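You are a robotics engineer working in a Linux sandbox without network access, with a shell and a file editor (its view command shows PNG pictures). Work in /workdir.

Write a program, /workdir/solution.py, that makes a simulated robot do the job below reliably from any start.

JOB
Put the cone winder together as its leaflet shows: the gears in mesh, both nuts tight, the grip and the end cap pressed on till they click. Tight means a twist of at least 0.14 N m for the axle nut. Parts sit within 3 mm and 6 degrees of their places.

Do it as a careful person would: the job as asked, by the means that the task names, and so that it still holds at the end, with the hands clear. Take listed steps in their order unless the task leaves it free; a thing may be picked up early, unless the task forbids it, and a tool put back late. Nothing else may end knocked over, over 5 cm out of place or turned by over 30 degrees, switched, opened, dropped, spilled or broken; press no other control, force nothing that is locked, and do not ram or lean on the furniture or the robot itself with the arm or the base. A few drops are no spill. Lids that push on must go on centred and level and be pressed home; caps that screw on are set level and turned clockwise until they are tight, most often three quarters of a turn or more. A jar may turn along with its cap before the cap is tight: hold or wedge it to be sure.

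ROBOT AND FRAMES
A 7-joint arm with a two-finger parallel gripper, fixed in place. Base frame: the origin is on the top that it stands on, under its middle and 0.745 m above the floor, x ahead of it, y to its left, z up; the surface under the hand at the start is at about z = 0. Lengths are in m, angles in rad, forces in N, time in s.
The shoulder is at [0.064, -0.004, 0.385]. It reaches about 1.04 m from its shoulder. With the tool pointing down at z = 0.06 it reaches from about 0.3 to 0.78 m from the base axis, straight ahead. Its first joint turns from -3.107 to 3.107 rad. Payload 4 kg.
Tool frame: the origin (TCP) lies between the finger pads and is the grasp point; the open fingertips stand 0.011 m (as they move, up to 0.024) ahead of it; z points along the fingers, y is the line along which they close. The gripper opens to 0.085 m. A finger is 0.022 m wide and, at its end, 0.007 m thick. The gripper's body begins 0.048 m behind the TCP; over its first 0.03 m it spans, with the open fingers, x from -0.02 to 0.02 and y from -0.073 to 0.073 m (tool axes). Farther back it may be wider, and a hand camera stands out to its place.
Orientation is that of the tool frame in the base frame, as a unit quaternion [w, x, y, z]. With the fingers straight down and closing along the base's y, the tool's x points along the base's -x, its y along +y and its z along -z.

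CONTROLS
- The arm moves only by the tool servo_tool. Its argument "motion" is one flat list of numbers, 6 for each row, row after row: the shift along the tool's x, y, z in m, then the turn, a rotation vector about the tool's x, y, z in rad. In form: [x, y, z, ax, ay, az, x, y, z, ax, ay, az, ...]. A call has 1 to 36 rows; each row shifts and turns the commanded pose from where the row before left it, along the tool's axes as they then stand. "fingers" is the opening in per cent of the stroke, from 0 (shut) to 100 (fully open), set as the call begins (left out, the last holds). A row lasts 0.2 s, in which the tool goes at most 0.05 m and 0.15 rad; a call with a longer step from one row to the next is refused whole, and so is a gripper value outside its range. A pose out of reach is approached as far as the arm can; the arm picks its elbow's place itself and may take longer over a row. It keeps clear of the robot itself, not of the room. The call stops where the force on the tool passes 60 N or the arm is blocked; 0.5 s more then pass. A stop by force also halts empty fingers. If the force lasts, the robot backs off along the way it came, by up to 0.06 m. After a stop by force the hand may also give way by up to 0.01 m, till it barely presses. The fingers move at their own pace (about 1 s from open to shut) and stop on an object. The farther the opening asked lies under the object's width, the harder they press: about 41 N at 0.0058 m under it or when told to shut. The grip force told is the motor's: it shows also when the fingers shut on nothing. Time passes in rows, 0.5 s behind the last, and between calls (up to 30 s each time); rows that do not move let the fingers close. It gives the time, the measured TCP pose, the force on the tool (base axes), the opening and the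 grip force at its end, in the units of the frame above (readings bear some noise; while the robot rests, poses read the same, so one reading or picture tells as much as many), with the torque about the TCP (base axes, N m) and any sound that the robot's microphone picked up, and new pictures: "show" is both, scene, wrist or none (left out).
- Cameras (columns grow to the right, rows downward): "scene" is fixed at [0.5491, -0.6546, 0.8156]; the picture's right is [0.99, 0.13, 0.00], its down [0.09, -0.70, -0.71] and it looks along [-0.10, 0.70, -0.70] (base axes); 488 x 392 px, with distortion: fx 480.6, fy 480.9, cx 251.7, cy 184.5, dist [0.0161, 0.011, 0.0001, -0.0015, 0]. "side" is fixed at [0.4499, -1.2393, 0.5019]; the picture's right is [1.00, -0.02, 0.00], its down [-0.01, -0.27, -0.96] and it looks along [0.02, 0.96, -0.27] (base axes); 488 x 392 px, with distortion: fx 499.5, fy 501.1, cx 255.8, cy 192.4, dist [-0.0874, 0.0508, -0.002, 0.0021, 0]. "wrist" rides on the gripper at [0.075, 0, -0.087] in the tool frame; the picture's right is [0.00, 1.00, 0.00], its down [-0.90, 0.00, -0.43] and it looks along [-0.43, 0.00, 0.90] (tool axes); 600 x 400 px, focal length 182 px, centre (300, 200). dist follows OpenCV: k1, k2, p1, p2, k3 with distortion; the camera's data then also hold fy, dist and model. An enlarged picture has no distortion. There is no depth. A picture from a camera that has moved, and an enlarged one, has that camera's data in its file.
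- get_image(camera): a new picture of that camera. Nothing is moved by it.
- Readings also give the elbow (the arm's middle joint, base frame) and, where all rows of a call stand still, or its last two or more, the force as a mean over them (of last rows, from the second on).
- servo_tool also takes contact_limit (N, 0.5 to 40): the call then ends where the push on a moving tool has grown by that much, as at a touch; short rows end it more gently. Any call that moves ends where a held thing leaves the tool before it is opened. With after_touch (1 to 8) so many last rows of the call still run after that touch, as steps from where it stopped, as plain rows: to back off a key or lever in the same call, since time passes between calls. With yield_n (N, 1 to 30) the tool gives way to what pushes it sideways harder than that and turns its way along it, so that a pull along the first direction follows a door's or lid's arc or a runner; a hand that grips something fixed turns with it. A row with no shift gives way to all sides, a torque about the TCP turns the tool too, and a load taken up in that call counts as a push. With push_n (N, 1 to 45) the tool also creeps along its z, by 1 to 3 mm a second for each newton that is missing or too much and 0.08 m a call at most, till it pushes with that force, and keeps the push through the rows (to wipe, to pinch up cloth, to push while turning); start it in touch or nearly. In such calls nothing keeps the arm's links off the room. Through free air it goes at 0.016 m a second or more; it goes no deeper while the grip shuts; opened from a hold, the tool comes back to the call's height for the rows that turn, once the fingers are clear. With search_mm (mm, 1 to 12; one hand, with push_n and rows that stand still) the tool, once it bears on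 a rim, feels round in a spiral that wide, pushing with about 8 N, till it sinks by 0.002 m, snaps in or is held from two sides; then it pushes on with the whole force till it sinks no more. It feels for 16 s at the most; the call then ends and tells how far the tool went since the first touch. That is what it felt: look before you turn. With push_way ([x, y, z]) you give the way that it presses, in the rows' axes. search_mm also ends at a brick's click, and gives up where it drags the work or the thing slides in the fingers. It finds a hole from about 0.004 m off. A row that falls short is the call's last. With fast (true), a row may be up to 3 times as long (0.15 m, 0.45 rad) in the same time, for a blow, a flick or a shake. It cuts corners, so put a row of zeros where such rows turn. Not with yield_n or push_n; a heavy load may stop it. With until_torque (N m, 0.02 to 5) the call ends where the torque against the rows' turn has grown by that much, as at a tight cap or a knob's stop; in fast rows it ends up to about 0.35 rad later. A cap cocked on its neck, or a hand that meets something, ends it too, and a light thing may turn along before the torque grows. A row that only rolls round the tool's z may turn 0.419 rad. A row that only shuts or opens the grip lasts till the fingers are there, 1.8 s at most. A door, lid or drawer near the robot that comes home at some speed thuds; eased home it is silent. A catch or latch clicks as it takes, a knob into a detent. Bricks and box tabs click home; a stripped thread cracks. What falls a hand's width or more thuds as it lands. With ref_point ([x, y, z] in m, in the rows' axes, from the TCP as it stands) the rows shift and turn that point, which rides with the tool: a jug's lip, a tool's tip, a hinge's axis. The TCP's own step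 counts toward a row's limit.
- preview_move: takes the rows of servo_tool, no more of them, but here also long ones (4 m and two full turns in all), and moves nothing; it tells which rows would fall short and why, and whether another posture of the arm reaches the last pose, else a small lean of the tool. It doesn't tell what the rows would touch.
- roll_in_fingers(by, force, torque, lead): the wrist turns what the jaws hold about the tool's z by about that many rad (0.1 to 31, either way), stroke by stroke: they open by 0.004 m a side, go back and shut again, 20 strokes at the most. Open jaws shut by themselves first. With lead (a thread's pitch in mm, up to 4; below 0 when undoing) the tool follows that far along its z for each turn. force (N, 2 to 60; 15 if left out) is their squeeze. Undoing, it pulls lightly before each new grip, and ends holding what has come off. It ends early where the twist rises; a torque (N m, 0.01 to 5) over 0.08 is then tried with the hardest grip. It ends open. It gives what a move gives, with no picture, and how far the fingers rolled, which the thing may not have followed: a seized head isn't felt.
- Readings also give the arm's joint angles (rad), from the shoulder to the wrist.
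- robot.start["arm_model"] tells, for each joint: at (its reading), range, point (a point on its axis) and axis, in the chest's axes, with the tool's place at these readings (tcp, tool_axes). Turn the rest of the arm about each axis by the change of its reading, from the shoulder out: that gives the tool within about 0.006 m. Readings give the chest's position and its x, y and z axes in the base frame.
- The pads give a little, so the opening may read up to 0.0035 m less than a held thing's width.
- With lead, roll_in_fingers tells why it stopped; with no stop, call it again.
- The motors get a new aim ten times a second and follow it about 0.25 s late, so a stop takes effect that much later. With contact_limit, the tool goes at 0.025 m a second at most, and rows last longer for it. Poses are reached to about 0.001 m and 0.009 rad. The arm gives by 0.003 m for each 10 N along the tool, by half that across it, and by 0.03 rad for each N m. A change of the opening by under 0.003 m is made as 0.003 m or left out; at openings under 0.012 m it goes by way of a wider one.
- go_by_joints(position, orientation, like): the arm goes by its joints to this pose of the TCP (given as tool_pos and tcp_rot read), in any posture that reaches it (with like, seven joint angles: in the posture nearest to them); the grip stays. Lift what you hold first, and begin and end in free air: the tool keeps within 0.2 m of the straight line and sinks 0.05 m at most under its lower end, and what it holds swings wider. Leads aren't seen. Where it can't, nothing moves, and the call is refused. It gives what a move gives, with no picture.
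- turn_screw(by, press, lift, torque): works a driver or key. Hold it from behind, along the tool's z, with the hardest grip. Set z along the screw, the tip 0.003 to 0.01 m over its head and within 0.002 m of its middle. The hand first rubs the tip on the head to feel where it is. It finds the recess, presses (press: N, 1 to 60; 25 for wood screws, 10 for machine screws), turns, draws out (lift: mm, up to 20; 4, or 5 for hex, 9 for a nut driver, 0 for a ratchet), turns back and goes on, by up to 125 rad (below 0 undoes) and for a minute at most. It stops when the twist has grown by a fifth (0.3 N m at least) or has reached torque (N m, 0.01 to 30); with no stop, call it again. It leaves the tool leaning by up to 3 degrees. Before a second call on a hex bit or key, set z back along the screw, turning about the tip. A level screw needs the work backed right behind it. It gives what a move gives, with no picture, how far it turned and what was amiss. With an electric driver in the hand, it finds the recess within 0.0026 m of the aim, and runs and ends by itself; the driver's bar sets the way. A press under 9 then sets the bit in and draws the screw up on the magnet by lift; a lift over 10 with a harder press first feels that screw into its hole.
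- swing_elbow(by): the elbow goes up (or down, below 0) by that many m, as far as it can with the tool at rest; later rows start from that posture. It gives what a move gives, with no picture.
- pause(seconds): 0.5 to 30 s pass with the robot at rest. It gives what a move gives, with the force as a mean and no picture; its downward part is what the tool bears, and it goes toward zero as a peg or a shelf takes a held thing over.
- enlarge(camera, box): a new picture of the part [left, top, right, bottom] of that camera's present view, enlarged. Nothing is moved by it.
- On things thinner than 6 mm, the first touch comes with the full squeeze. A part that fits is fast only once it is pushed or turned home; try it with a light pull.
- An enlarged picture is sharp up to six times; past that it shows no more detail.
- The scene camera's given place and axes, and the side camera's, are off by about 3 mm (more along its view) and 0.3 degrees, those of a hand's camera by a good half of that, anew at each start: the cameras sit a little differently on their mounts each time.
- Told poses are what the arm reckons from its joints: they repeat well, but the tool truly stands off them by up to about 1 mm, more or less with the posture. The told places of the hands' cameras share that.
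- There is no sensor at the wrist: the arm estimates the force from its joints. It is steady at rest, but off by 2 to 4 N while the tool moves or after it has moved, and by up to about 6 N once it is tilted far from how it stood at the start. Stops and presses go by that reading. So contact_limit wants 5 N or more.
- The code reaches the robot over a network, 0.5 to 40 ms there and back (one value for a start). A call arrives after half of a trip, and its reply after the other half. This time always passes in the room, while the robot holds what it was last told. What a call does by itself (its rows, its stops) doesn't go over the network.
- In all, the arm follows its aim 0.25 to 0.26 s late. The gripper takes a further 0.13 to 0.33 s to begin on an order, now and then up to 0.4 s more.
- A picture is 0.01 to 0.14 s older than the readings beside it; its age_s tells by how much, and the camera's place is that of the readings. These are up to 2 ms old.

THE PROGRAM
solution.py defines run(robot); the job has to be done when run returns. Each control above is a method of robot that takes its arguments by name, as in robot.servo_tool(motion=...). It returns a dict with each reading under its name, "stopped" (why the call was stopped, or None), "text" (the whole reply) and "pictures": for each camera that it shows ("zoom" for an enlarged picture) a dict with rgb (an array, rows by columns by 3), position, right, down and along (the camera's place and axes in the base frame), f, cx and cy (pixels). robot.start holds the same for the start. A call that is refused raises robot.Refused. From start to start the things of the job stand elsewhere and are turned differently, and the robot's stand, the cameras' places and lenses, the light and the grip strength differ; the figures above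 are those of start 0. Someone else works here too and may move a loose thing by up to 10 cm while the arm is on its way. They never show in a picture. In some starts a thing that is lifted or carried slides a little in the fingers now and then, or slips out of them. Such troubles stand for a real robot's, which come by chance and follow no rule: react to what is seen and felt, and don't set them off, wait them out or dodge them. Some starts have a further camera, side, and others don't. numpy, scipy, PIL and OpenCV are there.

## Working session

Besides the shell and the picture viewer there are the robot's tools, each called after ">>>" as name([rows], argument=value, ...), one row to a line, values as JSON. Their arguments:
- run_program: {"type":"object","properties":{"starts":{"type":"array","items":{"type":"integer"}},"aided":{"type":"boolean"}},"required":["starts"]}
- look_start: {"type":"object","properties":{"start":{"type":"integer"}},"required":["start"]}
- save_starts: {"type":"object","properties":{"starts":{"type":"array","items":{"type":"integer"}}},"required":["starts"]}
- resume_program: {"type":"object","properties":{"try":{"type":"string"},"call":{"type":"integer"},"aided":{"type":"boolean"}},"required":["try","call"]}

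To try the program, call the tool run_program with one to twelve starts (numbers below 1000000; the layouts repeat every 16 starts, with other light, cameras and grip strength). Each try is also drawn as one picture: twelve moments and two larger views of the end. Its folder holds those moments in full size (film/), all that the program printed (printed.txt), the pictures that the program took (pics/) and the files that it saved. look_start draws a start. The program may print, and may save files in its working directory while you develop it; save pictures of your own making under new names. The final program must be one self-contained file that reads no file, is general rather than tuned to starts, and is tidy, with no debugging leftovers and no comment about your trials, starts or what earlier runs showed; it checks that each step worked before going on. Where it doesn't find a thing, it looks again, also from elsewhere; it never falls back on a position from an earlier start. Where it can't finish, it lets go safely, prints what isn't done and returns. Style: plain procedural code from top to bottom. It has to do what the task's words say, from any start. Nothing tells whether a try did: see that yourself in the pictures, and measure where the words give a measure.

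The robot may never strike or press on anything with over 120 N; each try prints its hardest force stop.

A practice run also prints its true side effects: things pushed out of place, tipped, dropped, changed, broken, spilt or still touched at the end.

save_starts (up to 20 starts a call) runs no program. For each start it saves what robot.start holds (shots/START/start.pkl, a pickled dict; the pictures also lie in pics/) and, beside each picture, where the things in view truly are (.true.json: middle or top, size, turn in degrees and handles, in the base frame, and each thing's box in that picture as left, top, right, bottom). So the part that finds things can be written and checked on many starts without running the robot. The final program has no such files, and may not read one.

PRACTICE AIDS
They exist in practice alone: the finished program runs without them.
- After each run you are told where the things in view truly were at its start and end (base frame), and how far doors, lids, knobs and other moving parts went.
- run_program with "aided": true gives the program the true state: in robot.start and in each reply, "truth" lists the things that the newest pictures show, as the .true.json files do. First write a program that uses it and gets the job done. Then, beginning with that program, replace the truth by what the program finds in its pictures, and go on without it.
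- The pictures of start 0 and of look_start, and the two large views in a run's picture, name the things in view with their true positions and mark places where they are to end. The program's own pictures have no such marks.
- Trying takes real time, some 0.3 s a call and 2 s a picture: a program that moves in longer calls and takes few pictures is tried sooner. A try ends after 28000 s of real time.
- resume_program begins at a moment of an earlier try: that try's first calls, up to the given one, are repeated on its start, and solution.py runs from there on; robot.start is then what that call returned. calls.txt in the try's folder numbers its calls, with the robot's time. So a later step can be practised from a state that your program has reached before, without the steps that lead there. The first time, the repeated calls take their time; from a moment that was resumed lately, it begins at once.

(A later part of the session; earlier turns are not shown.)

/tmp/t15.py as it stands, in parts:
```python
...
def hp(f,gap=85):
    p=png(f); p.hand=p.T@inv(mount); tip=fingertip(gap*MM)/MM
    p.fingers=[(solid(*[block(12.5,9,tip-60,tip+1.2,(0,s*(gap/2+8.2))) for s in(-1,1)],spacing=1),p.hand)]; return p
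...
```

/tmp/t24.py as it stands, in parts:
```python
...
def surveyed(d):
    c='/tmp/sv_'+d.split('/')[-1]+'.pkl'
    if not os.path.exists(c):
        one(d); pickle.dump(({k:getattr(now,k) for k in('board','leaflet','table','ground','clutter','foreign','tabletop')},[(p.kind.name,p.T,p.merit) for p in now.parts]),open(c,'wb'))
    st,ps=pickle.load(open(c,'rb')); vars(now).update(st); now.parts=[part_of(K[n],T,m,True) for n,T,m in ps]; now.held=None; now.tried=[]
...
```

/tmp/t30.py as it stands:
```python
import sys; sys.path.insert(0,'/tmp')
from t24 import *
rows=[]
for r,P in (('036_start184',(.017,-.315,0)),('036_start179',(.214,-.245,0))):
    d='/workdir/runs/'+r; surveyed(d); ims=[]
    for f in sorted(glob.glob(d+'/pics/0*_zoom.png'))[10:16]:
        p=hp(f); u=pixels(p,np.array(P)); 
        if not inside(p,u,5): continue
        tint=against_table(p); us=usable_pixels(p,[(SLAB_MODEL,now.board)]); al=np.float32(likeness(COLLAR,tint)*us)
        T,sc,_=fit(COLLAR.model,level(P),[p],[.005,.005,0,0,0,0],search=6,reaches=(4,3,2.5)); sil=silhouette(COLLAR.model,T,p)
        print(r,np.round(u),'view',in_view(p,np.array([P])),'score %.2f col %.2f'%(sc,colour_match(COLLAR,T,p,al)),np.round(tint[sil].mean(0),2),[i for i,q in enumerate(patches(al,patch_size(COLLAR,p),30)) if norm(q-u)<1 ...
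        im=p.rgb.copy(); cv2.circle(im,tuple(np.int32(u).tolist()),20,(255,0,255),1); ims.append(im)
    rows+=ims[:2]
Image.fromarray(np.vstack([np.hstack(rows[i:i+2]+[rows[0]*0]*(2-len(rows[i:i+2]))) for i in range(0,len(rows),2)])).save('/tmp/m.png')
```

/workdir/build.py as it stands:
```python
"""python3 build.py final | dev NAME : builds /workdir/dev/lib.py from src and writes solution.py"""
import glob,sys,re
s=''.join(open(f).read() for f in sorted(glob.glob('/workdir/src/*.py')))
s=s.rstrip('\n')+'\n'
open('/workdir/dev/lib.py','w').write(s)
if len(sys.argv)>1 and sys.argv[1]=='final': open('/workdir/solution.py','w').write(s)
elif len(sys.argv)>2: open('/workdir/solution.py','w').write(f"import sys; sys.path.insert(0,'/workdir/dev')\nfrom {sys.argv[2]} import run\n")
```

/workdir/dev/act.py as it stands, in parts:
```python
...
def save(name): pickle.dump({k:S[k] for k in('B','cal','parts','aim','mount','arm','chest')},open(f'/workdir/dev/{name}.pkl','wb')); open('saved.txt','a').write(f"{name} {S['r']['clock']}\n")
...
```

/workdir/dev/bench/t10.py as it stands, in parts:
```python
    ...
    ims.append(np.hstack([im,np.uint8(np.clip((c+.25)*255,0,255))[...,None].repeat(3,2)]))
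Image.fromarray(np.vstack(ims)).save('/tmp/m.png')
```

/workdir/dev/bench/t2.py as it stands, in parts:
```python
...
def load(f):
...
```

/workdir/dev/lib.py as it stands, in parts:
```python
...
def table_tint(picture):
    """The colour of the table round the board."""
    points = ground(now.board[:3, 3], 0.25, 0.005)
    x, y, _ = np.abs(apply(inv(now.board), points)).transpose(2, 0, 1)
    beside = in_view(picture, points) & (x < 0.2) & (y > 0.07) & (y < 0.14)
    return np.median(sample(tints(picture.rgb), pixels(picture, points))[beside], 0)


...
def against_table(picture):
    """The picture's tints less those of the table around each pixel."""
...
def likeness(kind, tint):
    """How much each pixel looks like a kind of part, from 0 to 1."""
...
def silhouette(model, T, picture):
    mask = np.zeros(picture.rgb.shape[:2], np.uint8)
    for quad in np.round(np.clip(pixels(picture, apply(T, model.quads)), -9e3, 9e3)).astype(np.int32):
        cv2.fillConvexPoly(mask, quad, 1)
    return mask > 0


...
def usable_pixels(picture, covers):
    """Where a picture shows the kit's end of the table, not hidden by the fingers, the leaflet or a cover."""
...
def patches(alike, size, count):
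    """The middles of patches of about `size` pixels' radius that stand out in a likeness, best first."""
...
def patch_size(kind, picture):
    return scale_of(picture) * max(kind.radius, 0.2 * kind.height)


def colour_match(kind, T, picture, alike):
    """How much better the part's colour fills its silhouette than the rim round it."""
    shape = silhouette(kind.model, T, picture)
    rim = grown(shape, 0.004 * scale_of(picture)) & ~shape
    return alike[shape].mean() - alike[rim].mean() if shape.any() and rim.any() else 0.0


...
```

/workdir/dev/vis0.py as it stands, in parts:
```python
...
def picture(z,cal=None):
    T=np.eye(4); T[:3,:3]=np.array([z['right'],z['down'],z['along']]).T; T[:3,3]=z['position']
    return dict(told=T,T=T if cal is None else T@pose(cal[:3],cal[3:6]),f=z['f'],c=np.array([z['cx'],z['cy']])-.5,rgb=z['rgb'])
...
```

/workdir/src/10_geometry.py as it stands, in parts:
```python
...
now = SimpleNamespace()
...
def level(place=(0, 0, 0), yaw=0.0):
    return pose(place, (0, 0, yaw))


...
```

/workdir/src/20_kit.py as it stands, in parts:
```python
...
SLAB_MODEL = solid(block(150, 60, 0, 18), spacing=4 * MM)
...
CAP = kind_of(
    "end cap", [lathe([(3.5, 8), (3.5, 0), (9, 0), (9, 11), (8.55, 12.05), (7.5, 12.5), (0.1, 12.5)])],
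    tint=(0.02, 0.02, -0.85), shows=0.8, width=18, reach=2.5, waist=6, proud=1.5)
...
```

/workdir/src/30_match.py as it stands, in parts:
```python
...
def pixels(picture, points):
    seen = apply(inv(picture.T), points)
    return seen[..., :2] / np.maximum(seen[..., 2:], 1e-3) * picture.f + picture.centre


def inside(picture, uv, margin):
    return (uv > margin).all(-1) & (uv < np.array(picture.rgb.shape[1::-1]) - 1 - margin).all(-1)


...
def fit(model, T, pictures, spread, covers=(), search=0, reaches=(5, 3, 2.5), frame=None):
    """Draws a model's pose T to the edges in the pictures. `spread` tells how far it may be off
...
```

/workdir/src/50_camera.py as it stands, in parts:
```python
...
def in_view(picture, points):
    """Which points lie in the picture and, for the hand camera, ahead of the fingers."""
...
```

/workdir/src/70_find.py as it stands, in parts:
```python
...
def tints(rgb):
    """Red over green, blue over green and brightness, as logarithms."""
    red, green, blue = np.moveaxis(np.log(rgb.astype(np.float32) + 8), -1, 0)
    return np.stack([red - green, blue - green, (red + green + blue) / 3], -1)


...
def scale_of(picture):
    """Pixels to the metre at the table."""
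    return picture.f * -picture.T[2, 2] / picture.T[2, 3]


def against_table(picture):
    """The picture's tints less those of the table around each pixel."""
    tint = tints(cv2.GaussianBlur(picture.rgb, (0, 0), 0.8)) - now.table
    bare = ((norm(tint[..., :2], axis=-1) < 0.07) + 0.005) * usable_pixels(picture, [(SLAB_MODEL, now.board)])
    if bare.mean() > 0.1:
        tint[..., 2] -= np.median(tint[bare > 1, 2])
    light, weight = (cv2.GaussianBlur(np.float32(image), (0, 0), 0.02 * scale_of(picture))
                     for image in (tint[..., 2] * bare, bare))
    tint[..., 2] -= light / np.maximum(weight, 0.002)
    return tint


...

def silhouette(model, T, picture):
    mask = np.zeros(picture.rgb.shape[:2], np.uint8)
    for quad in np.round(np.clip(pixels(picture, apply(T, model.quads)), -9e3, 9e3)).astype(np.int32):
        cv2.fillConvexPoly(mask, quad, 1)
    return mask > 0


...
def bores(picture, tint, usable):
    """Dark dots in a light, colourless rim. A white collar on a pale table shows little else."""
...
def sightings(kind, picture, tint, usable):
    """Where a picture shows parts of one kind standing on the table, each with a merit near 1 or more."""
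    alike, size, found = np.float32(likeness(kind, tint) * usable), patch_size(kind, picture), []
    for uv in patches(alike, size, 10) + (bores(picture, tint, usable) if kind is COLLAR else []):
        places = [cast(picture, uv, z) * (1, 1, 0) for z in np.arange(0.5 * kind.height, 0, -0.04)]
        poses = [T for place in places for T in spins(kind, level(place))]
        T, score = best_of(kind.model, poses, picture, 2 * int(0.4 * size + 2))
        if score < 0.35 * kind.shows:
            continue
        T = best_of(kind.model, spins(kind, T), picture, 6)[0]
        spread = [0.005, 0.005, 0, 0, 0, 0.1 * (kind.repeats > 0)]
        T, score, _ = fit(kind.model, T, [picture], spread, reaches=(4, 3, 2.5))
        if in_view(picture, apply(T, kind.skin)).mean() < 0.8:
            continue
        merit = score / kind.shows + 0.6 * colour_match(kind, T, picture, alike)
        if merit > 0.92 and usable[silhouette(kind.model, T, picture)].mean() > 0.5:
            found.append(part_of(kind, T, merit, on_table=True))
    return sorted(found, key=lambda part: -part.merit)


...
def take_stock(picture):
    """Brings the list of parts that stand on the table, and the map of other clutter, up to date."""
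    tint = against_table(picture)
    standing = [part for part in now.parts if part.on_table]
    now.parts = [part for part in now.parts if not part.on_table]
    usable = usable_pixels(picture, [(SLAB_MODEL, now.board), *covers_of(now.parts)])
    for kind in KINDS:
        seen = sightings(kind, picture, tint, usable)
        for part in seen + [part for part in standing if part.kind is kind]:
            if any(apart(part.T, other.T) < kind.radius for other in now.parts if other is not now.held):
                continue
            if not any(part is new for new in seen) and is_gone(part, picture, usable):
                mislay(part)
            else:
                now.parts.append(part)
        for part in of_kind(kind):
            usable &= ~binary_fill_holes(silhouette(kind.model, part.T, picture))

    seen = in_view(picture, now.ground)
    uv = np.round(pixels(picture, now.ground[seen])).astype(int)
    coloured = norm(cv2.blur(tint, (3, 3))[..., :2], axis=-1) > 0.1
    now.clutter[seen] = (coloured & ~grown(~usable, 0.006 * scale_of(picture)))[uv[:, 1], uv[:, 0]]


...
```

>>> run_program(starts=[1001,1002,1003,1004,1005,1006,1007,1008,1009,1010,1011,1012])

```text
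start 1001: the program ran to its end; ended at 1115 s after 506 calls; force stops 0; side effects: none; picture: runs/037_start1001/film.png
truly, at the start (base frame, m): white spacer collar middle [0.482, 0.179, 0.005], turned 6.0 degrees; white spacer collar middle [0.173, 0.209, 0.005], turned -129.0 degrees; white spacer collar middle [0.315, 0.089, 0.005], turned -176.0 degrees; large crank gear middle [0.211, 0.299, 0.018], turned 4.0 degrees; dark idler gear middle [0.168, 0.465, 0.012], turned -152.0 degrees; geared spindle middle [0.564, 0.085, 0.05], turned -52.0 degrees; empty green card cone middle [0.431, 0.411, 0.055], turned -48.0 degrees; yarn guide middle [0.499, 0.405, 0.053], turned -154.0 degrees; blue tension roller middle [0.627, 0.25, 0.012], turned -151.0 degrees; axle nut middle [0.325, 0.214, 0.007], turned 90.0 degrees; axle nut middle [0.294, 0.147, 0.007], turned -150.0 degrees; red crank grip middle [0.471, 0.25, 0.024], turned -40.0 degrees; black end cap middle [0.34, 0.15, 0.007], turned -147.0 degrees; shaft lever middle [0.087, 0.5, 0.006], turned 0.0 degrees; shaft lever middle [0.043, 0.5, 0.006], turned 0.0 degrees; castle top middle [-0.023, 0.405, 0.023], turned 0.0 degrees
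truly, at the end (base frame, m): white spacer collar middle [0.347, 0.32, 0.023], turned 42.0 degrees; white spacer collar middle [0.48, 0.32, 0.023], turned -139.0 degrees; large crank gear middle [0.347, 0.32, 0.046], turned 0.0 degrees; dark idler gear middle [0.428, 0.32, 0.04], turned 141.0 degrees; geared spindle middle [0.479, 0.32, 0.078], turned -27.0 degrees; empty green card cone middle [0.48, 0.321, 0.103], turned -60.0 degrees; yarn guide middle [0.547, 0.347, 0.071], turned 180.0 degrees; blue tension roller middle [0.547, 0.29, 0.03], turned -145.0 degrees; axle nut middle [0.428, 0.32, 0.059], turned 78.0 degrees; axle nut middle [0.347, 0.32, 0.059], turned -138.0 degrees; red crank grip middle [0.31, 0.32, 0.064], turned -105.0 degrees; black end cap middle [0.547, 0.29, 0.05], turned -147.0 degrees; cone winder leaflet middle [0.454, 0.566, 0.133], turned -1.0 degrees; dark swift arm middle [0.79, 0.365, 0.01], turned 90.0 degrees; pale swift arm middle [0.85, 0.365, 0.01], turned 90.0 degrees
The cone winder is put together.

start 1002: the program ran to its end; ended at 995 s after 450 calls; force stops 0; side effects: none; picture: runs/037_start1002/film.png
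truly, at the start (base frame, m): white spacer collar middle [0.324, 0.153, 0.005], turned -168.0 degrees; white spacer collar middle [0.215, 0.22, 0.005], turned 12.0 degrees; white spacer collar middle [0.274, 0.165, 0.005], turned 19.0 degrees; large crank gear middle [0.185, 0.332, 0.018], turned -17.0 degrees; dark idler gear middle [0.166, 0.457, 0.012], turned -75.0 degrees; geared spindle middle [0.64, 0.334, 0.05], turned 94.0 degrees; empty green card cone middle [0.438, 0.127, 0.055], turned -173.0 degrees; yarn guide middle [0.6, 0.432, 0.053], turned -2.0 degrees; blue tension roller middle [0.621, 0.217, 0.012], turned 28.0 degrees; axle nut middle [0.415, 0.424, 0.007], turned -139.0 degrees; axle nut middle [0.546, 0.217, 0.007], turned 117.0 degrees; red crank grip middle [0.368, 0.25, 0.024], turned 21.0 degrees; black end cap middle [0.569, 0.12, 0.007], turned -111.0 degrees; cone winder leaflet middle [0.435, 0.564, 0.133], turned 0.0 degrees; shaft lever middle [0.087, 0.5, 0.006], turned 0.0 degrees
truly, at the end (base frame, m): white spacer collar middle [0.347, 0.32, 0.023], turned -163.0 degrees; white spacer collar middle [0.428, 0.32, 0.023], turned 25.0 degrees; large crank gear middle [0.347, 0.32, 0.046], turned 0.0 degrees; dark idler gear middle [0.428, 0.32, 0.04], turned -138.0 degrees; geared spindle middle [0.479, 0.32, 0.078], turned 101.0 degrees; empty green card cone middle [0.48, 0.32, 0.103], turned -155.0 degrees; yarn guide middle [0.547, 0.347, 0.071], turned 180.0 degrees; blue tension roller middle [0.547, 0.29, 0.03], turned 33.0 degrees; axle nut middle [0.347, 0.32, 0.059], turned -154.0 degrees; axle nut middle [0.428, 0.32, 0.059], turned 92.0 degrees; red crank grip middle [0.31, 0.32, 0.064], turned -42.0 degrees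; black end cap middle [0.547, 0.29, 0.05], turned -97.0 degrees; cone winder leaflet middle [0.435, 0.564, 0.133], turned 0.0 degrees; dark swift arm middle [0.79, 0.365, 0.01], turned 90.0 degrees; pale swift arm middle [0.85, 0.365, 0.01], turned 90.0 degrees
The cone winder is put together.

start 1003: the program ran to its end; ended at 1175 s after 533 calls; force stops 0; side effects: none; picture: runs/037_start1003/film.png
truly, at the start (base frame, m): white spacer collar middle [0.359, 0.152, 0.005], turned -114.0 degrees; white spacer collar middle [0.396, 0.218, 0.005], turned -52.0 degrees; white spacer collar middle [0.451, 0.237, 0.005], turned -149.0 degrees; large crank gear middle [0.259, 0.257, 0.018], turned 8.0 degrees; dark idler gear middle [0.264, 0.415, 0.012], turned 10.0 degrees; geared spindle middle [0.703, 0.236, 0.05], turned 6.0 degrees; empty green card cone middle [0.697, 0.415, 0.055], turned -104.0 degrees; yarn guide middle [0.662, 0.124, 0.053], turned 123.0 degrees; blue tension roller middle [0.58, 0.415, 0.012], turned 149.0 degrees; axle nut middle [0.527, 0.104, 0.007], turned 122.0 degrees; axle nut middle [0.577, 0.059, 0.007], turned -39.0 degrees; red crank grip middle [0.492, 0.187, 0.024], turned -18.0 degrees; black end cap middle [0.63, 0.198, 0.007], turned -98.0 degrees; cone winder leaflet middle [0.46, 0.566, 0.133], turned 0.0 degrees; shaft lever middle [0.137, 0.5, 0.006], turned 0.0 degrees; shaft lever middle [0.093, 0.5, 0.006], turned 0.0 degrees
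truly, at the end (base frame, m): white spacer collar middle [0.53, 0.32, 0.023], turned -136.0 degrees; white spacer collar middle [0.478, 0.32, 0.023], turned -14.0 degrees; large crank gear middle [0.397, 0.32, 0.046], turned 0.0 degrees; dark idler gear middle [0.478, 0.32, 0.04], turned 0.0 degrees; geared spindle middle [0.53, 0.32, 0.078], turned 25.0 degrees; empty green card cone middle [0.53, 0.32, 0.103], turned -85.0 degrees; yarn guide middle [0.597, 0.347, 0.071], turned 180.0 degrees; blue tension roller middle [0.597, 0.29, 0.03], turned -97.0 degrees; axle nut middle [0.397, 0.32, 0.059], turned 143.0 degrees; axle nut middle [0.478, 0.32, 0.059], turned -63.0 degrees; red crank grip middle [0.36, 0.32, 0.064], turned -23.0 degrees; black end cap middle [0.597, 0.29, 0.05], turned -38.0 degrees; cone winder leaflet middle [0.46, 0.566, 0.133], turned 0.0 degrees; dark swift arm middle [0.84, 0.365, 0.01], turned 90.0 degrees; pale swift arm middle [0.9, 0.365, 0.01], turned 90.0 degrees
The cone winder is put together.

start 1004: the program ran to its end; ended at 1583 s after 690 calls; force stops 0; side effects: none; picture: runs/037_start1004/film.png
truly, at the start (base frame, m): white spacer collar middle [0.417, 0.197, 0.005], turned 64.0 degrees; white spacer collar middle [0.58, 0.153, 0.005], turned 87.0 degrees; white spacer collar middle [0.494, 0.42, 0.005], turned 46.0 degrees; large crank gear middle [0.211, 0.276, 0.018], turned 6.0 degrees; dark idler gear middle [0.161, 0.444, 0.012], turned 23.0 degrees; geared spindle middle [0.633, 0.258, 0.05], turned -170.0 degrees; empty green card cone middle [0.528, 0.01, 0.055], turned -44.0 degrees; yarn guide middle [0.329, 0.43, 0.053], turned 166.0 degrees; blue tension roller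 middle [0.361, 0.109, 0.012], turned -17.0 degrees; axle nut middle [0.153, 0.526, 0.007], turned 75.0 degrees; axle nut middle [0.272, 0.048, 0.007], turned -36.0 degrees; red crank grip middle [0.365, 0.208, 0.024], turned -14.0 degrees; black end cap middle [0.552, 0.415, 0.007], turned -111.0 degrees; cone winder leaflet middle [0.435, 0.564, 0.133], turned 0.0 degrees
truly, at the end (base frame, m): white spacer collar middle [0.428, 0.32, 0.023], turned 104.0 degrees; large crank gear middle [0.347, 0.32, 0.046], turned -1.0 degrees; dark idler gear middle [0.428, 0.32, 0.04], turned -37.0 degrees; geared spindle middle [0.479, 0.32, 0.078], turned -110.0 degrees; empty green card cone middle [0.479, 0.32, 0.103], turned -9.0 degrees; yarn guide middle [0.547, 0.347, 0.071], turned 180.0 degrees; blue tension roller middle [0.547, 0.29, 0.03], turned -5.0 degrees; axle nut middle [0.347, 0.32, 0.059], turned -26.0 degrees; axle nut middle [0.428, 0.32, 0.059], turned -26.0 degrees; red crank grip middle [0.31, 0.32, 0.064], turned 55.0 degrees; black end cap middle [0.547, 0.29, 0.051], turned 5.0 degrees; cone winder leaflet middle [0.435, 0.564, 0.133], turned 0.0 degrees; dark swift arm middle [0.79, 0.365, 0.01], turned 90.0 degrees; pale swift arm middle [0.85, 0.365, 0.01], turned 90.0 degrees
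The cone winder is put together.

start 1005: the program ran to its end; ended at 2087 s after 798 calls; force stops 0; side effects: none; picture: runs/037_start1005/film.png
truly, at the start (base frame, m): white spacer collar middle [0.401, 0.199, 0.005], turned -29.0 degrees; white spacer collar middle [0.316, 0.4, 0.005], turned -71.0 degrees; white spacer collar middle [0.255, 0.416, 0.005], turned -24.0 degrees; large crank gear middle [0.141, 0.367, 0.018], turned -12.0 degrees; dark idler gear middle [0.185, 0.235, 0.012], turned -49.0 degrees; geared spindle middle [0.622, 0.294, 0.05], turned -118.0 degrees; empty green card cone middle [0.549, 0.081, 0.055], turned 131.0 degrees; yarn guide middle [0.349, 0.167, 0.053], turned 150.0 degrees; blue tension roller middle [0.579, 0.426, 0.012], turned -135.0 degrees; axle nut middle [0.36, 0.425, 0.007], turned -103.0 degrees; axle nut middle [0.52, 0.427, 0.007], turned 78.0 degrees; red crank grip middle [0.39, 0.249, 0.024], turned -108.0 degrees; black end cap middle [0.631, 0.511, 0.007], turned -33.0 degrees; dark swift arm middle [0.74, 0.365, 0.01], turned 90.0 degrees
truly, at the end (base frame, m): large crank gear middle [0.297, 0.32, 0.046], turned -2.0 degrees; dark idler gear middle [0.378, 0.32, 0.04], turned -98.0 degrees; geared spindle middle [0.429, 0.32, 0.078], turned -53.0 degrees; empty green card cone middle [0.549, 0.081, 0.055], turned 131.0 degrees; yarn guide middle [0.349, 0.167, 0.053], turned 150.0 degrees; blue tension roller middle [0.497, 0.29, 0.03], turned -172.0 degrees; axle nut middle [0.378, 0.32, 0.059], turned -85.0 degrees; axle nut middle [0.297, 0.32, 0.059], turned 119.0 degrees; red crank grip middle [0.26, 0.321, 0.064], turned -180.0 degrees; black end cap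 middle [0.631, 0.511, 0.007], turned -33.0 degrees
Stopped: the end cap was not found. Not done: end cap, yarn guide, cone.

start 1006: the program ran to its end; ended at 1290 s after 584 calls; force stops 0; side effects: none; picture: runs/037_start1006/film.png
truly, at the start (base frame, m): white spacer collar middle [0.338, -0.111, 0.005], turned 80.0 degrees; white spacer collar middle [0.405, -0.113, 0.005], turned -66.0 degrees; white spacer collar middle [0.285, 0.019, 0.005], turned 23.0 degrees; large crank gear middle [0.354, 0.08, 0.018], turned -42.0 degrees; dark idler gear middle [0.253, -0.055, 0.012], turned -88.0 degrees; geared spindle middle [0.644, -0.062, 0.05], turned -124.0 degrees; empty green card cone middle [0.767, -0.181, 0.055], turned -50.0 degrees; yarn guide middle [0.532, -0.287, 0.053], turned 165.0 degrees; blue tension roller middle [0.687, -0.201, 0.012], turned 130.0 degrees; axle nut middle [0.504, -0.205, 0.007], turned -105.0 degrees; axle nut middle [0.37, -0.2, 0.007], turned -169.0 degrees; red crank grip middle [0.583, 0.029, 0.024], turned -55.0 degrees; black end cap middle [0.564, -0.241, 0.007], turned 75.0 degrees; cone winder leaflet middle [0.703, 0.089, 0.133], turned -44.0 degrees
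truly, at the end (base frame, m): white spacer collar middle [0.472, -0.02, 0.023], turned 153.0 degrees; white spacer collar middle [0.529, -0.076, 0.023], turned -51.0 degrees; white spacer collar middle [0.566, -0.113, 0.023], turned -12.0 degrees; large crank gear middle [0.472, -0.019, 0.046], turned -44.0 degrees; dark idler gear middle [0.529, -0.076, 0.04], turned -126.0 degrees; geared spindle middle [0.565, -0.113, 0.078], turned -69.0 degrees; empty green card cone middle [0.565, -0.112, 0.103], turned -58.0 degrees; yarn guide middle [0.632, -0.141, 0.071], turned -45.0 degrees; blue tension roller middle [0.592, -0.181, 0.03], turned 152.0 degrees; axle nut middle [0.472, -0.019, 0.059], turned -72.0 degrees; axle nut middle [0.529, -0.076, 0.059], turned -146.0 degrees; red crank grip middle [0.445, 0.006, 0.064], turned -6.0 degrees; black end cap middle [0.592, -0.182, 0.05], turned 19.0 degrees; cone winder leaflet middle [0.703, 0.089, 0.133], turned -44.0 degrees; dark swift arm middle [0.817, -0.301, 0.01], turned 45.0 degrees; pale swift arm middle [0.859, -0.343, 0.01], turned 45.0 degrees
The cone winder is put together.

start 1007: the program ran to its end; ended at 1048 s after 479 calls; force stops 0; side effects: none; picture: runs/037_start1007/film.png
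truly, at the start (base frame, m): white spacer collar middle [0.43, 0.181, 0.005], turned 159.0 degrees; white spacer collar middle [0.362, 0.166, 0.005], turned -145.0 degrees; white spacer collar middle [0.327, 0.06, 0.005], turned -47.0 degrees; large crank gear middle [0.181, 0.245, 0.018], turned -2.0 degrees; dark idler gear middle [0.201, 0.382, 0.012], turned -76.0 degrees; geared spindle middle [0.602, 0.16, 0.05], turned 123.0 degrees; empty green card cone middle [0.655, 0.369, 0.055], turned -7.0 degrees; yarn guide middle [0.587, 0.422, 0.053], turned 149.0 degrees; blue tension roller middle [0.359, 0.234, 0.012], turned 85.0 degrees; axle nut middle [0.427, 0.088, 0.007], turned 59.0 degrees; axle nut middle [0.476, 0.172, 0.007], turned 133.0 degrees; red crank grip middle [0.374, 0.408, 0.024], turned -121.0 degrees; black end cap middle [0.648, 0.259, 0.007], turned -120.0 degrees; cone winder leaflet middle [0.435, 0.564, 0.133], turned 0.0 degrees; shaft lever middle [0.087, 0.5, 0.006], turned 0.0 degrees; shaft lever middle [0.043, 0.5, 0.006], turned 0.0 degrees
truly, at the end (base frame, m): white spacer collar middle [0.428, 0.32, 0.023], turned 143.0 degrees; white spacer collar middle [0.347, 0.32, 0.023], turned -142.0 degrees; white spacer collar middle [0.479, 0.32, 0.023], turned -52.0 degrees; large crank gear middle [0.347, 0.32, 0.046], turned 0.0 degrees; dark idler gear middle [0.428, 0.32, 0.04], turned -138.0 degrees; geared spindle middle [0.48, 0.32, 0.078], turned 152.0 degrees; empty green card cone middle [0.479, 0.319, 0.103], turned -1.0 degrees; yarn guide middle [0.547, 0.347, 0.071], turned 180.0 degrees; blue tension roller middle [0.547, 0.29, 0.03], turned 25.0 degrees; axle nut middle [0.347, 0.32, 0.059], turned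 63.0 degrees; axle nut middle [0.428, 0.32, 0.059], turned 120.0 degrees; red crank grip middle [0.31, 0.32, 0.064], turned 168.0 degrees; black end cap middle [0.547, 0.29, 0.05], turned -115.0 degrees; cone winder leaflet middle [0.435, 0.564, 0.133], turned 0.0 degrees; dark swift arm middle [0.79, 0.365, 0.01], turned 90.0 degrees; pale swift arm middle [0.85, 0.365, 0.01], turned 90.0 degrees
The cone winder is put together.

start 1008: the program ran to its end; ended at 1346 s after 561 calls; force stops 0; side effects: none; picture: runs/037_start1008/film.png
truly, at the start (base frame, m): white spacer collar middle [0.38, -0.091, 0.005], turned -36.0 degrees; white spacer collar middle [0.572, 0.012, 0.005], turned -102.0 degrees; white spacer collar middle [0.574, -0.189, 0.005], turned 50.0 degrees; large crank gear middle [0.302, 0.223, 0.018], turned 44.0 degrees; dark idler gear middle [0.387, 0.317, 0.012], turned 64.0 degrees; geared spindle middle [0.406, -0.177, 0.05], turned 29.0 degrees; empty green card cone middle [0.777, -0.055, 0.055], turned -144.0 degrees; yarn guide middle [0.678, -0.093, 0.053], turned 123.0 degrees; blue tension roller middle [0.6, -0.139, 0.012], turned -106.0 degrees; axle nut middle [0.486, -0.202, 0.007], turned -87.0 degrees; axle nut middle [0.31, -0.067, 0.007], turned -91.0 degrees; red crank grip middle [0.174, -0.056, 0.024], turned -151.0 degrees; black end cap middle [0.508, 0.064, 0.007], turned -5.0 degrees; cone winder leaflet middle [0.635, 0.162, 0.133], turned -45.0 degrees; dark swift arm middle [0.746, -0.23, 0.01], turned 45.0 degrees; pale swift arm middle [0.789, -0.272, 0.01], turned 45.0 degrees
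truly, at the end (base frame, m): white spacer collar middle [0.495, -0.042, 0.023], turned -9.0 degrees; white spacer collar middle [0.401, 0.051, 0.023], turned 37.0 degrees; white spacer collar middle [0.458, -0.005, 0.023], turned 149.0 degrees; large crank gear middle [0.401, 0.051, 0.046], turned -45.0 degrees; dark idler gear middle [0.458, -0.006, 0.04], turned -65.0 degrees; geared spindle middle [0.495, -0.042, 0.078], turned 109.0 degrees; empty green card cone middle [0.495, -0.042, 0.103], turned -100.0 degrees; yarn guide middle [0.561, -0.07, 0.071], turned 135.0 degrees; blue tension roller middle [0.522, -0.111, 0.03], turned -81.0 degrees; axle nut middle [0.401, 0.052, 0.059], turned -18.0 degrees; axle nut middle [0.458, -0.005, 0.059], turned -95.0 degrees; red crank grip middle [0.375, 0.078, 0.064], turned -157.0 degrees; black end cap middle [0.521, -0.111, 0.05], turned -91.0 degrees; cone winder leaflet middle [0.635, 0.162, 0.133], turned -45.0 degrees; dark swift arm middle [0.746, -0.23, 0.01], turned 45.0 degrees; pale swift arm middle [0.789, -0.272, 0.01], turned 45.0 degrees
The cone winder is put together.

start 1009: the program ran to its end; ended at 1146 s after 531 calls; force stops 0; side effects: none; picture: runs/037_start1009/film.png
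truly, at the start (base frame, m): white spacer collar middle [0.398, 0.421, 0.005], turned -60.0 degrees; white spacer collar middle [0.669, 0.071, 0.005], turned 68.0 degrees; white spacer collar middle [0.703, 0.158, 0.005], turned -75.0 degrees; large crank gear middle [0.245, 0.305, 0.018], turned 0.0 degrees; dark idler gear middle [0.275, 0.407, 0.012], turned -88.0 degrees; geared spindle middle [0.697, 0.34, 0.05], turned -31.0 degrees; empty green card cone middle [0.679, 0.421, 0.055], turned -88.0 degrees; yarn guide middle [0.525, 0.404, 0.053], turned -19.0 degrees; blue tension roller middle [0.587, 0.156, 0.012], turned -151.0 degrees; axle nut middle [0.39, 0.124, 0.007], turned 11.0 degrees; axle nut middle [0.467, 0.419, 0.007], turned 154.0 degrees; red crank grip middle [0.33, 0.251, 0.024], turned -152.0 degrees; black end cap middle [0.648, 0.209, 0.007], turned 86.0 degrees; cone winder leaflet middle [0.5, 0.566, 0.133], turned 1.0 degrees
truly, at the end (base frame, m): white spacer collar middle [0.478, 0.32, 0.023], turned 141.0 degrees; white spacer collar middle [0.397, 0.32, 0.023], turned -52.0 degrees; large crank gear middle [0.397, 0.32, 0.046], turned -1.0 degrees; dark idler gear middle [0.478, 0.32, 0.04], turned -136.0 degrees; geared spindle middle [0.529, 0.32, 0.078], turned -31.0 degrees; empty green card cone middle [0.529, 0.32, 0.103], turned -76.0 degrees; yarn guide middle [0.597, 0.347, 0.071], turned 0.0 degrees; blue tension roller middle [0.597, 0.29, 0.03], turned -139.0 degrees; axle nut middle [0.478, 0.32, 0.059], turned 42.0 degrees; axle nut middle [0.397, 0.32, 0.059], turned -96.0 degrees; red crank grip middle [0.36, 0.321, 0.064], turned 180.0 degrees; black end cap middle [0.597, 0.29, 0.05], turned 100.0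 degrees; cone winder leaflet middle [0.5, 0.566, 0.133], turned 1.0 degrees; dark swift arm middle [0.84, 0.365, 0.01], turned 90.0 degrees; pale swift arm middle [0.9, 0.365, 0.01], turned 90.0 degrees
The cone winder is put together.

start 1010: the program ran to its end; ended at 1084 s after 491 calls; force stops 0; side effects: none; picture: runs/037_start1010/film.png
truly, at the start (base frame, m): white spacer collar middle [0.196, 0.391, 0.005], turned 120.0 degrees; white spacer collar middle [0.568, 0.205, 0.005], turned -120.0 degrees; white spacer collar middle [0.643, 0.117, 0.005], turned -139.0 degrees; large crank gear middle [0.301, 0.179, 0.018], turned -115.0 degrees; dark idler gear middle [0.282, 0.331, 0.012], turned 2.0 degrees; geared spindle middle [0.695, 0.273, 0.05], turned 15.0 degrees; empty green card cone middle [0.458, 0.091, 0.055], turned -28.0 degrees; yarn guide middle [0.692, 0.411, 0.053], turned 127.0 degrees; blue tension roller middle [0.464, 0.203, 0.012], turned 57.0 degrees; axle nut middle [0.211, 0.494, 0.007], turned -127.0 degrees; axle nut middle [0.528, 0.43, 0.007], turned 155.0 degrees; red crank grip middle [0.372, 0.419, 0.024], turned -97.0 degrees; black end cap middle [0.544, 0.077, 0.007], turned 50.0 degrees; cone winder leaflet middle [0.477, 0.567, 0.133], turned 1.0 degrees
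truly, at the end (base frame, m): white spacer collar middle [0.397, 0.32, 0.023], turned 125.0 degrees; white spacer collar middle [0.478, 0.32, 0.023], turned -102.0 degrees; white spacer collar middle [0.53, 0.32, 0.023], turned -99.0 degrees; large crank gear middle [0.397, 0.32, 0.046], turned 0.0 degrees; dark idler gear middle [0.478, 0.32, 0.04], turned -39.0 degrees; geared spindle middle [0.529, 0.32, 0.078], turned 25.0 degrees; empty green card cone middle [0.53, 0.32, 0.103], turned -4.0 degrees; yarn guide middle [0.597, 0.347, 0.071], turned 179.0 degrees; blue tension roller middle [0.597, 0.29, 0.03], turned 45.0 degrees; axle nut middle [0.397, 0.32, 0.059], turned -70.0 degrees; axle nut middle [0.478, 0.32, 0.059], turned 150.0 degrees; red crank grip middle [0.36, 0.32, 0.064], turned -137.0 degrees; black end cap middle [0.597, 0.29, 0.05], turned 62.0 degrees; cone winder leaflet middle [0.477, 0.567, 0.133], turned 1.0 degrees; dark swift arm middle [0.84, 0.365, 0.01], turned 90.0 degrees; pale swift arm middle [0.9, 0.365, 0.01], turned 90.0 degrees
The cone winder is put together.

start 1011: the program ran to its end; ended at 1266 s after 580 calls; force stops 0; side effects: none; picture: runs/037_start1011/film.png
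truly, at the start (base frame, m): white spacer collar middle [0.214, -0.245, 0.005], turned 15.0 degrees; white spacer collar middle [0.199, -0.561, 0.005], turned -63.0 degrees; white spacer collar middle [0.436, -0.531, 0.005], turned -137.0 degrees; large crank gear middle [0.326, -0.296, 0.018], turned -87.0 degrees; dark idler gear middle [0.447, -0.262, 0.012], turned -175.0 degrees; geared spindle middle [0.248, -0.738, 0.05], turned -2.0 degrees; empty green card cone middle [0.416, -0.699, 0.055], turned 164.0 degrees; yarn guide middle [0.208, -0.641, 0.053], turned -63.0 degrees; blue tension roller middle [0.134, -0.39, 0.012], turned -29.0 degrees; axle nut middle [0.096, -0.657, 0.007], turned -159.0 degrees; axle nut middle [0.151, -0.528, 0.007], turned 127.0 degrees; red crank grip middle [0.216, -0.301, 0.024], turned 86.0 degrees; black end cap middle [0.145, -0.691, 0.007], turned -51.0 degrees
truly, at the end (base frame, m): white spacer collar middle [0.32, -0.579, 0.023], turned 8.0 degrees; white spacer collar middle [0.32, -0.528, 0.023], turned -147.0 degrees; white spacer collar middle [0.32, -0.447, 0.023], turned -29.0 degrees; large crank gear middle [0.32, -0.447, 0.046], turned -91.0 degrees; dark idler gear middle [0.32, -0.528, 0.04], turned 132.0 degrees; geared spindle middle [0.32, -0.579, 0.078], turned 36.0 degrees; empty green card cone middle [0.32, -0.579, 0.103], turned 169.0 degrees; yarn guide middle [0.347, -0.647, 0.071], turned 90.0 degrees; blue tension roller middle [0.29, -0.647, 0.03], turned -42.0 degrees; axle nut middle [0.32, -0.528, 0.059], turned -137.0 degrees; axle nut middle [0.32, -0.447, 0.059], turned 123.0 degrees; red crank grip middle [0.321, -0.41, 0.064], turned 77.0 degrees; black end cap middle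 [0.29, -0.647, 0.05], turned 9.0 degrees; cone winder leaflet middle [0.564, -0.535, 0.133], turned -90.0 degrees; dark swift arm middle [0.365, -0.89, 0.01], turned 0.0 degrees; pale swift arm middle [0.365, -0.95, 0.01], turned 0.0 degrees
The cone winder is put together.

start 1012: the program ran to its end; ended at 1442 s after 634 calls; force stops 0; side effects: none; picture: runs/037_start1012/film.png
truly, at the start (base frame, m): white spacer collar middle [0.607, -0.017, 0.005], turned -114.0 degrees; white spacer collar middle [0.51, 0.098, 0.005], turned 131.0 degrees; white spacer collar middle [0.496, -0.335, 0.005], turned 117.0 degrees; large crank gear middle [0.339, -0.102, 0.018], turned 136.0 degrees; dark idler gear middle [0.366, 0.141, 0.012], turned 18.0 degrees; geared spindle middle [0.457, -0.208, 0.05], turned 23.0 degrees; empty green card cone middle [0.724, -0.178, 0.055], turned 22.0 degrees; yarn guide middle [0.893, -0.086, 0.053], turned 39.0 degrees; blue tension roller middle [0.428, -0.407, 0.012], turned -101.0 degrees; axle nut middle [0.444, 0.092, 0.007], turned 154.0 degrees; axle nut middle [0.466, -0.126, 0.007], turned 39.0 degrees; red crank grip middle [0.227, -0.184, 0.024], turned -114.0 degrees; black end cap middle [0.685, -0.253, 0.007], turned 12.0 degrees; cone winder leaflet middle [0.706, 0.091, 0.133], turned -45.0 degrees; shaft lever middle [0.415, 0.292, 0.006], turned -45.0 degrees; shaft lever middle [0.384, 0.323, 0.006], turned -45.0 degrees
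truly, at the end (base frame, m): white spacer collar middle [0.472, -0.019, 0.023], turned 3.0 degrees; white spacer collar middle [0.565, -0.113, 0.023], turned -130.0 degrees; white spacer collar middle [0.529, -0.076, 0.023], turned 140.0 degrees; large crank gear middle [0.472, -0.019, 0.046], turned -46.0 degrees; dark idler gear middle [0.529, -0.076, 0.04], turned -42.0 degrees; geared spindle middle [0.565, -0.112, 0.078], turned 29.0 degrees; empty green card cone middle [0.565, -0.112, 0.103], turned 25.0 degrees; yarn guide middle [0.632, -0.141, 0.071], turned 135.0 degrees; blue tension roller middle [0.592, -0.182, 0.03], turned -98.0 degrees; axle nut middle [0.472, -0.019, 0.059], turned -177.0 degrees; axle nut middle [0.529, -0.076, 0.059], turned -10.0 degrees; red crank grip middle [0.446, 0.007, 0.064], turned -83.0 degrees; black end cap middle [0.592, -0.182, 0.051], turned 63.0 degrees; cone winder leaflet middle [0.687, 0.116, 0.133], turned -46.0 degrees; dark swift arm middle [0.817, -0.3, 0.01], turned 45.0 degrees; pale swift arm middle [0.859, -0.343, 0.01], turned 45.0 degrees
The cone winder is put together.
```

```bash
cd /workdir; cat > /tmp/t31.py <<'E'
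import sys; sys.path.insert(0,'/tmp')
from t24 import *
d='/workdir/runs/037_start1005'; P=np.array([.631,.511,0])
surveyed('/workdir/runs/036_start189'); ims=[]
fs=sorted(glob.glob(d+'/pics/*_zoom.png')); now.table=table_tint(hp(fs[14]))
print(now.table,len(fs))
for i,f in enumerate(fs[10:],10):
    j=json.load(open(f[:-3]+'json')); 
    p=hp(f); u=pixels(p,P+(0,0,.006))
    if not inside(p,u,15) or not in_view(p,P[None])[0] or p.f>600: continue
    tint=against_table(p); us=usable_pixels(p,[(SLAB_MODEL,now.board)]); al=np.float32(likeness(CAP,tint)*us)
    T,sc,_=fit(CAP.model,level(P),[p],[.005,.005,0,0,0,0],search=4,reaches=(4,3,2.5)); sil=silhouette(CAP.model,T,p)
    print(i,np.round(u),'score %.2f col %.2f'%(sc,colour_match(CAP,T,p,al)),np.round(tint[sil].mean(0),2),[i for i,q in enumerate(patches(al,patch_size(CAP,p),30)) if norm(q-u)<12],us[sil].mean())
    im=p.rgb.copy(); cv2.circle(im,tuple(np.int32(u).tolist()),22,(255,0,255),1); ims.append(im)
ims=(ims+[ims[0]*0]*6)[:6]
Image.fromarray(np.vstack([np.hstack(ims[:3]),np.hstack(ims[3:])])).save('/tmp/m.png')
E
python3 /tmp/t31.py; grep -h -o '"name": "cone winder leaflet", "centre": [^]]*]' shots/9/pics/*true.json | head -1
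```

```text
[-1.4810562e-03 -6.2623166e-02  4.9350915e+00] 235
13 [239. 114.] score 0.67 col 0.02 [ 0.19 -0.17 -0.86] [] 1.0
18 [ 91. 180.] score 0.75 col 0.03 [ 0.17 -0.18 -0.87] [] 1.0
25 [420. 106.] score 0.66 col 0.01 [ 0.18 -0.16 -0.38] [] 0.8779443254817987
26 [260. 262.] score 0.72 col 0.02 [ 0.17 -0.19 -1.14] [] 1.0
103 [150. 114.] score 0.62 col 0.04 [ 0.18 -0.16 -1.04] [2] 1.0
138 [ 57. 177.] score 0.74 col 0.03 [ 0.18 -0.18 -0.86] [] 1.0
190 [440.  93.] score 0.67 col 0.02 [ 0.17 -0.15 -0.41] [] 0.877221324717286
191 [254. 273.] score 0.74 col 0.03 [ 0.17 -0.19 -1.24] [] 1.0
```

View /tmp/m.png

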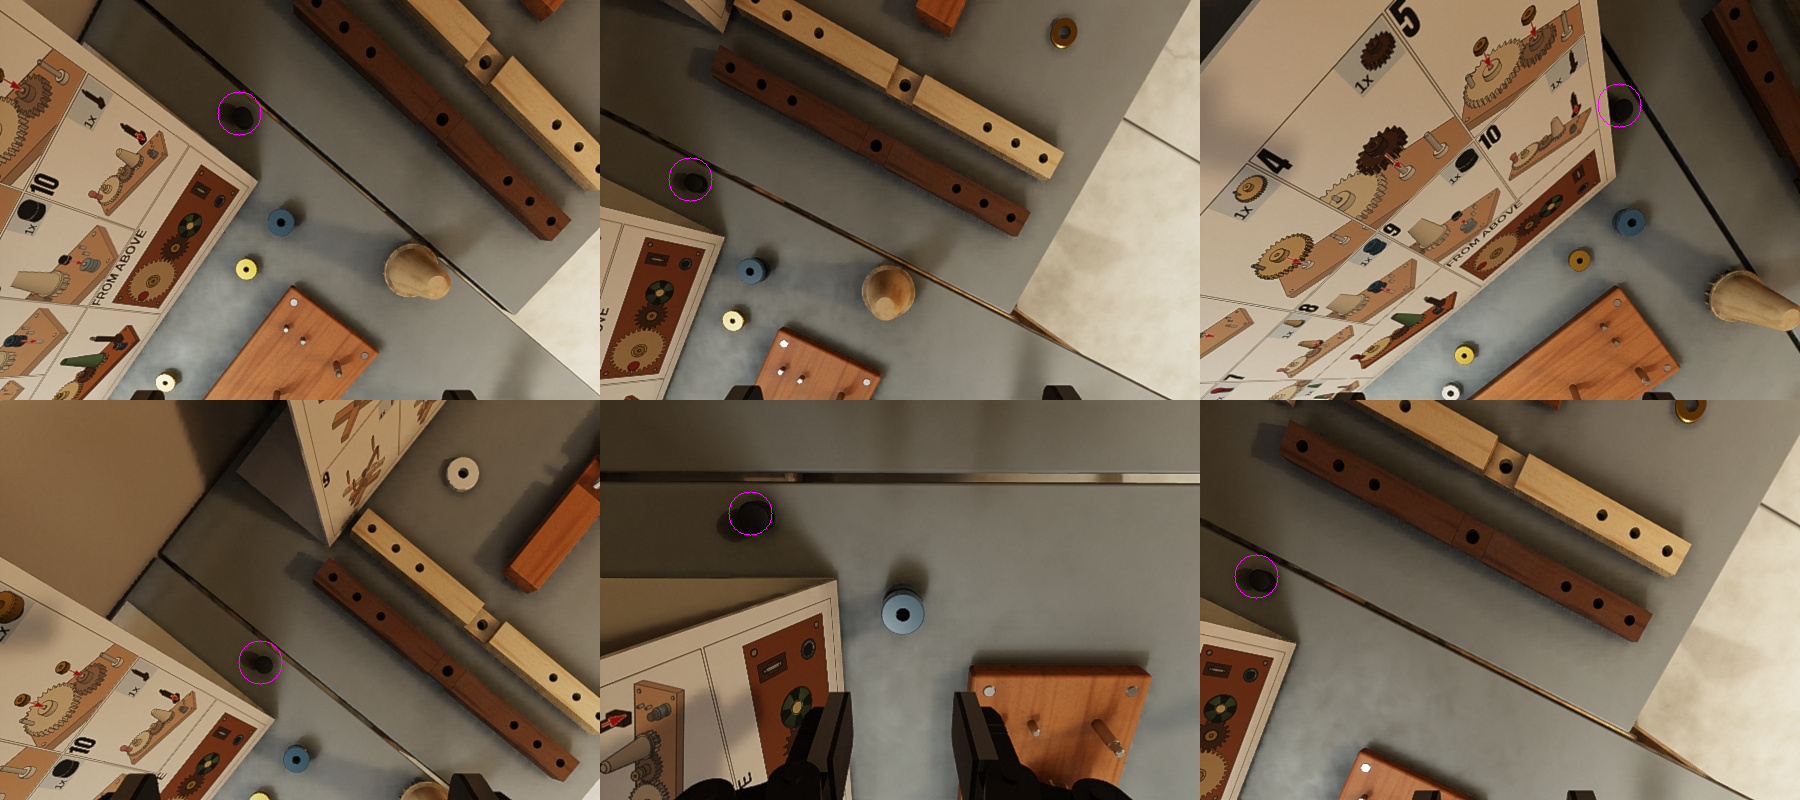

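```bash
cd /workdir; cp solution.py /tmp/solution_v037.py; python3 - <<'E'
p='src/70_find.py'; s=open(p).read()
a=s.index('def against_table'); b=s.index('def silhouette')
s=s[:a]+'''def median_around(tint, chosen, reach):
    """The median of the chosen tints within `reach` pixels. The others, set to black and white in turn, cancel."""
    gain, checks = np.float32([200, 200, 50]), np.indices(chosen.shape).sum(0)[..., None] % 2 * 255
    coded = np.uint8(np.where(chosen[..., None], np.clip(tint * gain + 128.5, 1, 254), checks))
    median = cv2.medianBlur(coded, 2 * int(min(reach, 100)) + 1)
    return (np.float32(median) - 128) / gain * (median % 255 > 0)


def against_table(picture):
    """The picture's tints less those of the table, in two layers: one for the light that falls by
    the board, one for the warmer or cooler light round each pixel."""
    tint = tints(cv2.GaussianBlur(picture.rgb, (0, 0), 0.8)) - now.table
    usable = usable_pixels(picture, [(SLAB_MODEL, now.board)])
    bare = ((norm(tint[..., :2], axis=-1) < 0.07) + 0.005) * usable
    if bare.mean() > 0.1:
        tint[..., 2] -= np.median(tint[bare > 1, 2])
    greyish = usable & (np.abs(tint[..., 0] - tint[..., 1]) < 0.5) & (np.abs(tint[..., 0] + tint[..., 1]) < 0.12)
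    local = tint - median_around(tint, greyish, 0.03 * scale_of(picture))
    light, weight = (cv2.GaussianBlur(np.float32(image), (0, 0), 0.02 * scale_of(picture))
                     for image in (tint[..., 2] * bare, bare))
    tint[..., 2] -= light / np.maximum(weight, 0.002)
    return np.array([tint, local])


def likeness(kind, tint):
    """How much each pixel looks like a kind of part in either layer of tints, from 0 to 1."""
    hue, brightness = kind.tint[:2], kind.tint[2]
    depth = norm(hue)
    if depth < 0.1:
        plain = np.exp(-0.5 * (norm(tint[..., :2] - hue, axis=-1) / 0.08) ** 2)
        return np.max(plain * np.clip(2 * tint[..., 2] / brightness - 0.4, 0, 1), 0)
    along, across = tint[..., :2] @ hue / depth, tint[..., :2] @ (-hue[1], hue[0]) / depth
    return np.exp(-0.5 * np.min((np.log(np.maximum(along / depth, 0.01)) / 0.5) ** 2
                                + (across / (0.03 + 0.15 * depth)) ** 2
                                + ((tint[..., 2] - brightness) / (0.5 + depth)) ** 2, 0))


'''+s[b:]
s=s.replace("bores(picture, tint, usable) if kind","bores(picture, tint[1], usable) if kind")
s=s.replace("coloured = norm(cv2.blur(tint, (3, 3))","coloured = norm(cv2.blur(tint[0], (3, 3))")
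open(p,'w').write(s)
E
python3 build.py; sed -i 's/tint\[sil\]/tint[1][sil]/' /tmp/t31.py /tmp/t30.py; python3 /tmp/t31.py; python3 /tmp/t30.py
```

```text
[-1.4810562e-03 -6.2623166e-02  4.9350915e+00] 235
13 [239. 114.] score 0.67 col 0.37 [ 0.02  0.05 -0.86] [1] 1.0
18 [ 91. 180.] score 0.75 col 0.37 [ 0.    0.05 -0.87] [0] 1.0
25 [420. 106.] score 0.66 col 0.53 [ 0.05  0.01 -0.98] [0] 0.8779443254817987
26 [260. 262.] score 0.72 col 0.41 [ 0.02  0.03 -0.9 ] [0, 3] 1.0
103 [150. 114.] score 0.62 col 0.25 [ 0.01  0.07 -0.91] [9] 1.0
138 [ 57. 177.] score 0.74 col 0.39 [ 0.01  0.06 -0.88] [0] 1.0
190 [440.  93.] score 0.67 col 0.55 [ 0.04  0.   -1.01] [0] 0.877221324717286
191 [254. 273.] score 0.74 col 0.38 [ 0.01  0.04 -0.95] [0, 1] 1.0
036_start184 [439. 127.] view [ True] score 0.76 col 0.25 [ 0.01 -0.   -0.01] [14, 20] 1.0
036_start184 [375. 326.] view [ True] score 0.61 col 0.15 [ 0.01 -0.01 -0.12] [10] 1.0
036_start179 [201. 253.] view [ True] score 0.72 col 0.10 [ 0.03 -0.01 -0.02] [] 1.0
036_start179 [371. 379.] view [False] score 0.73 col 0.00 [ 0.03 -0.01  0.  ] [] 0.0
```

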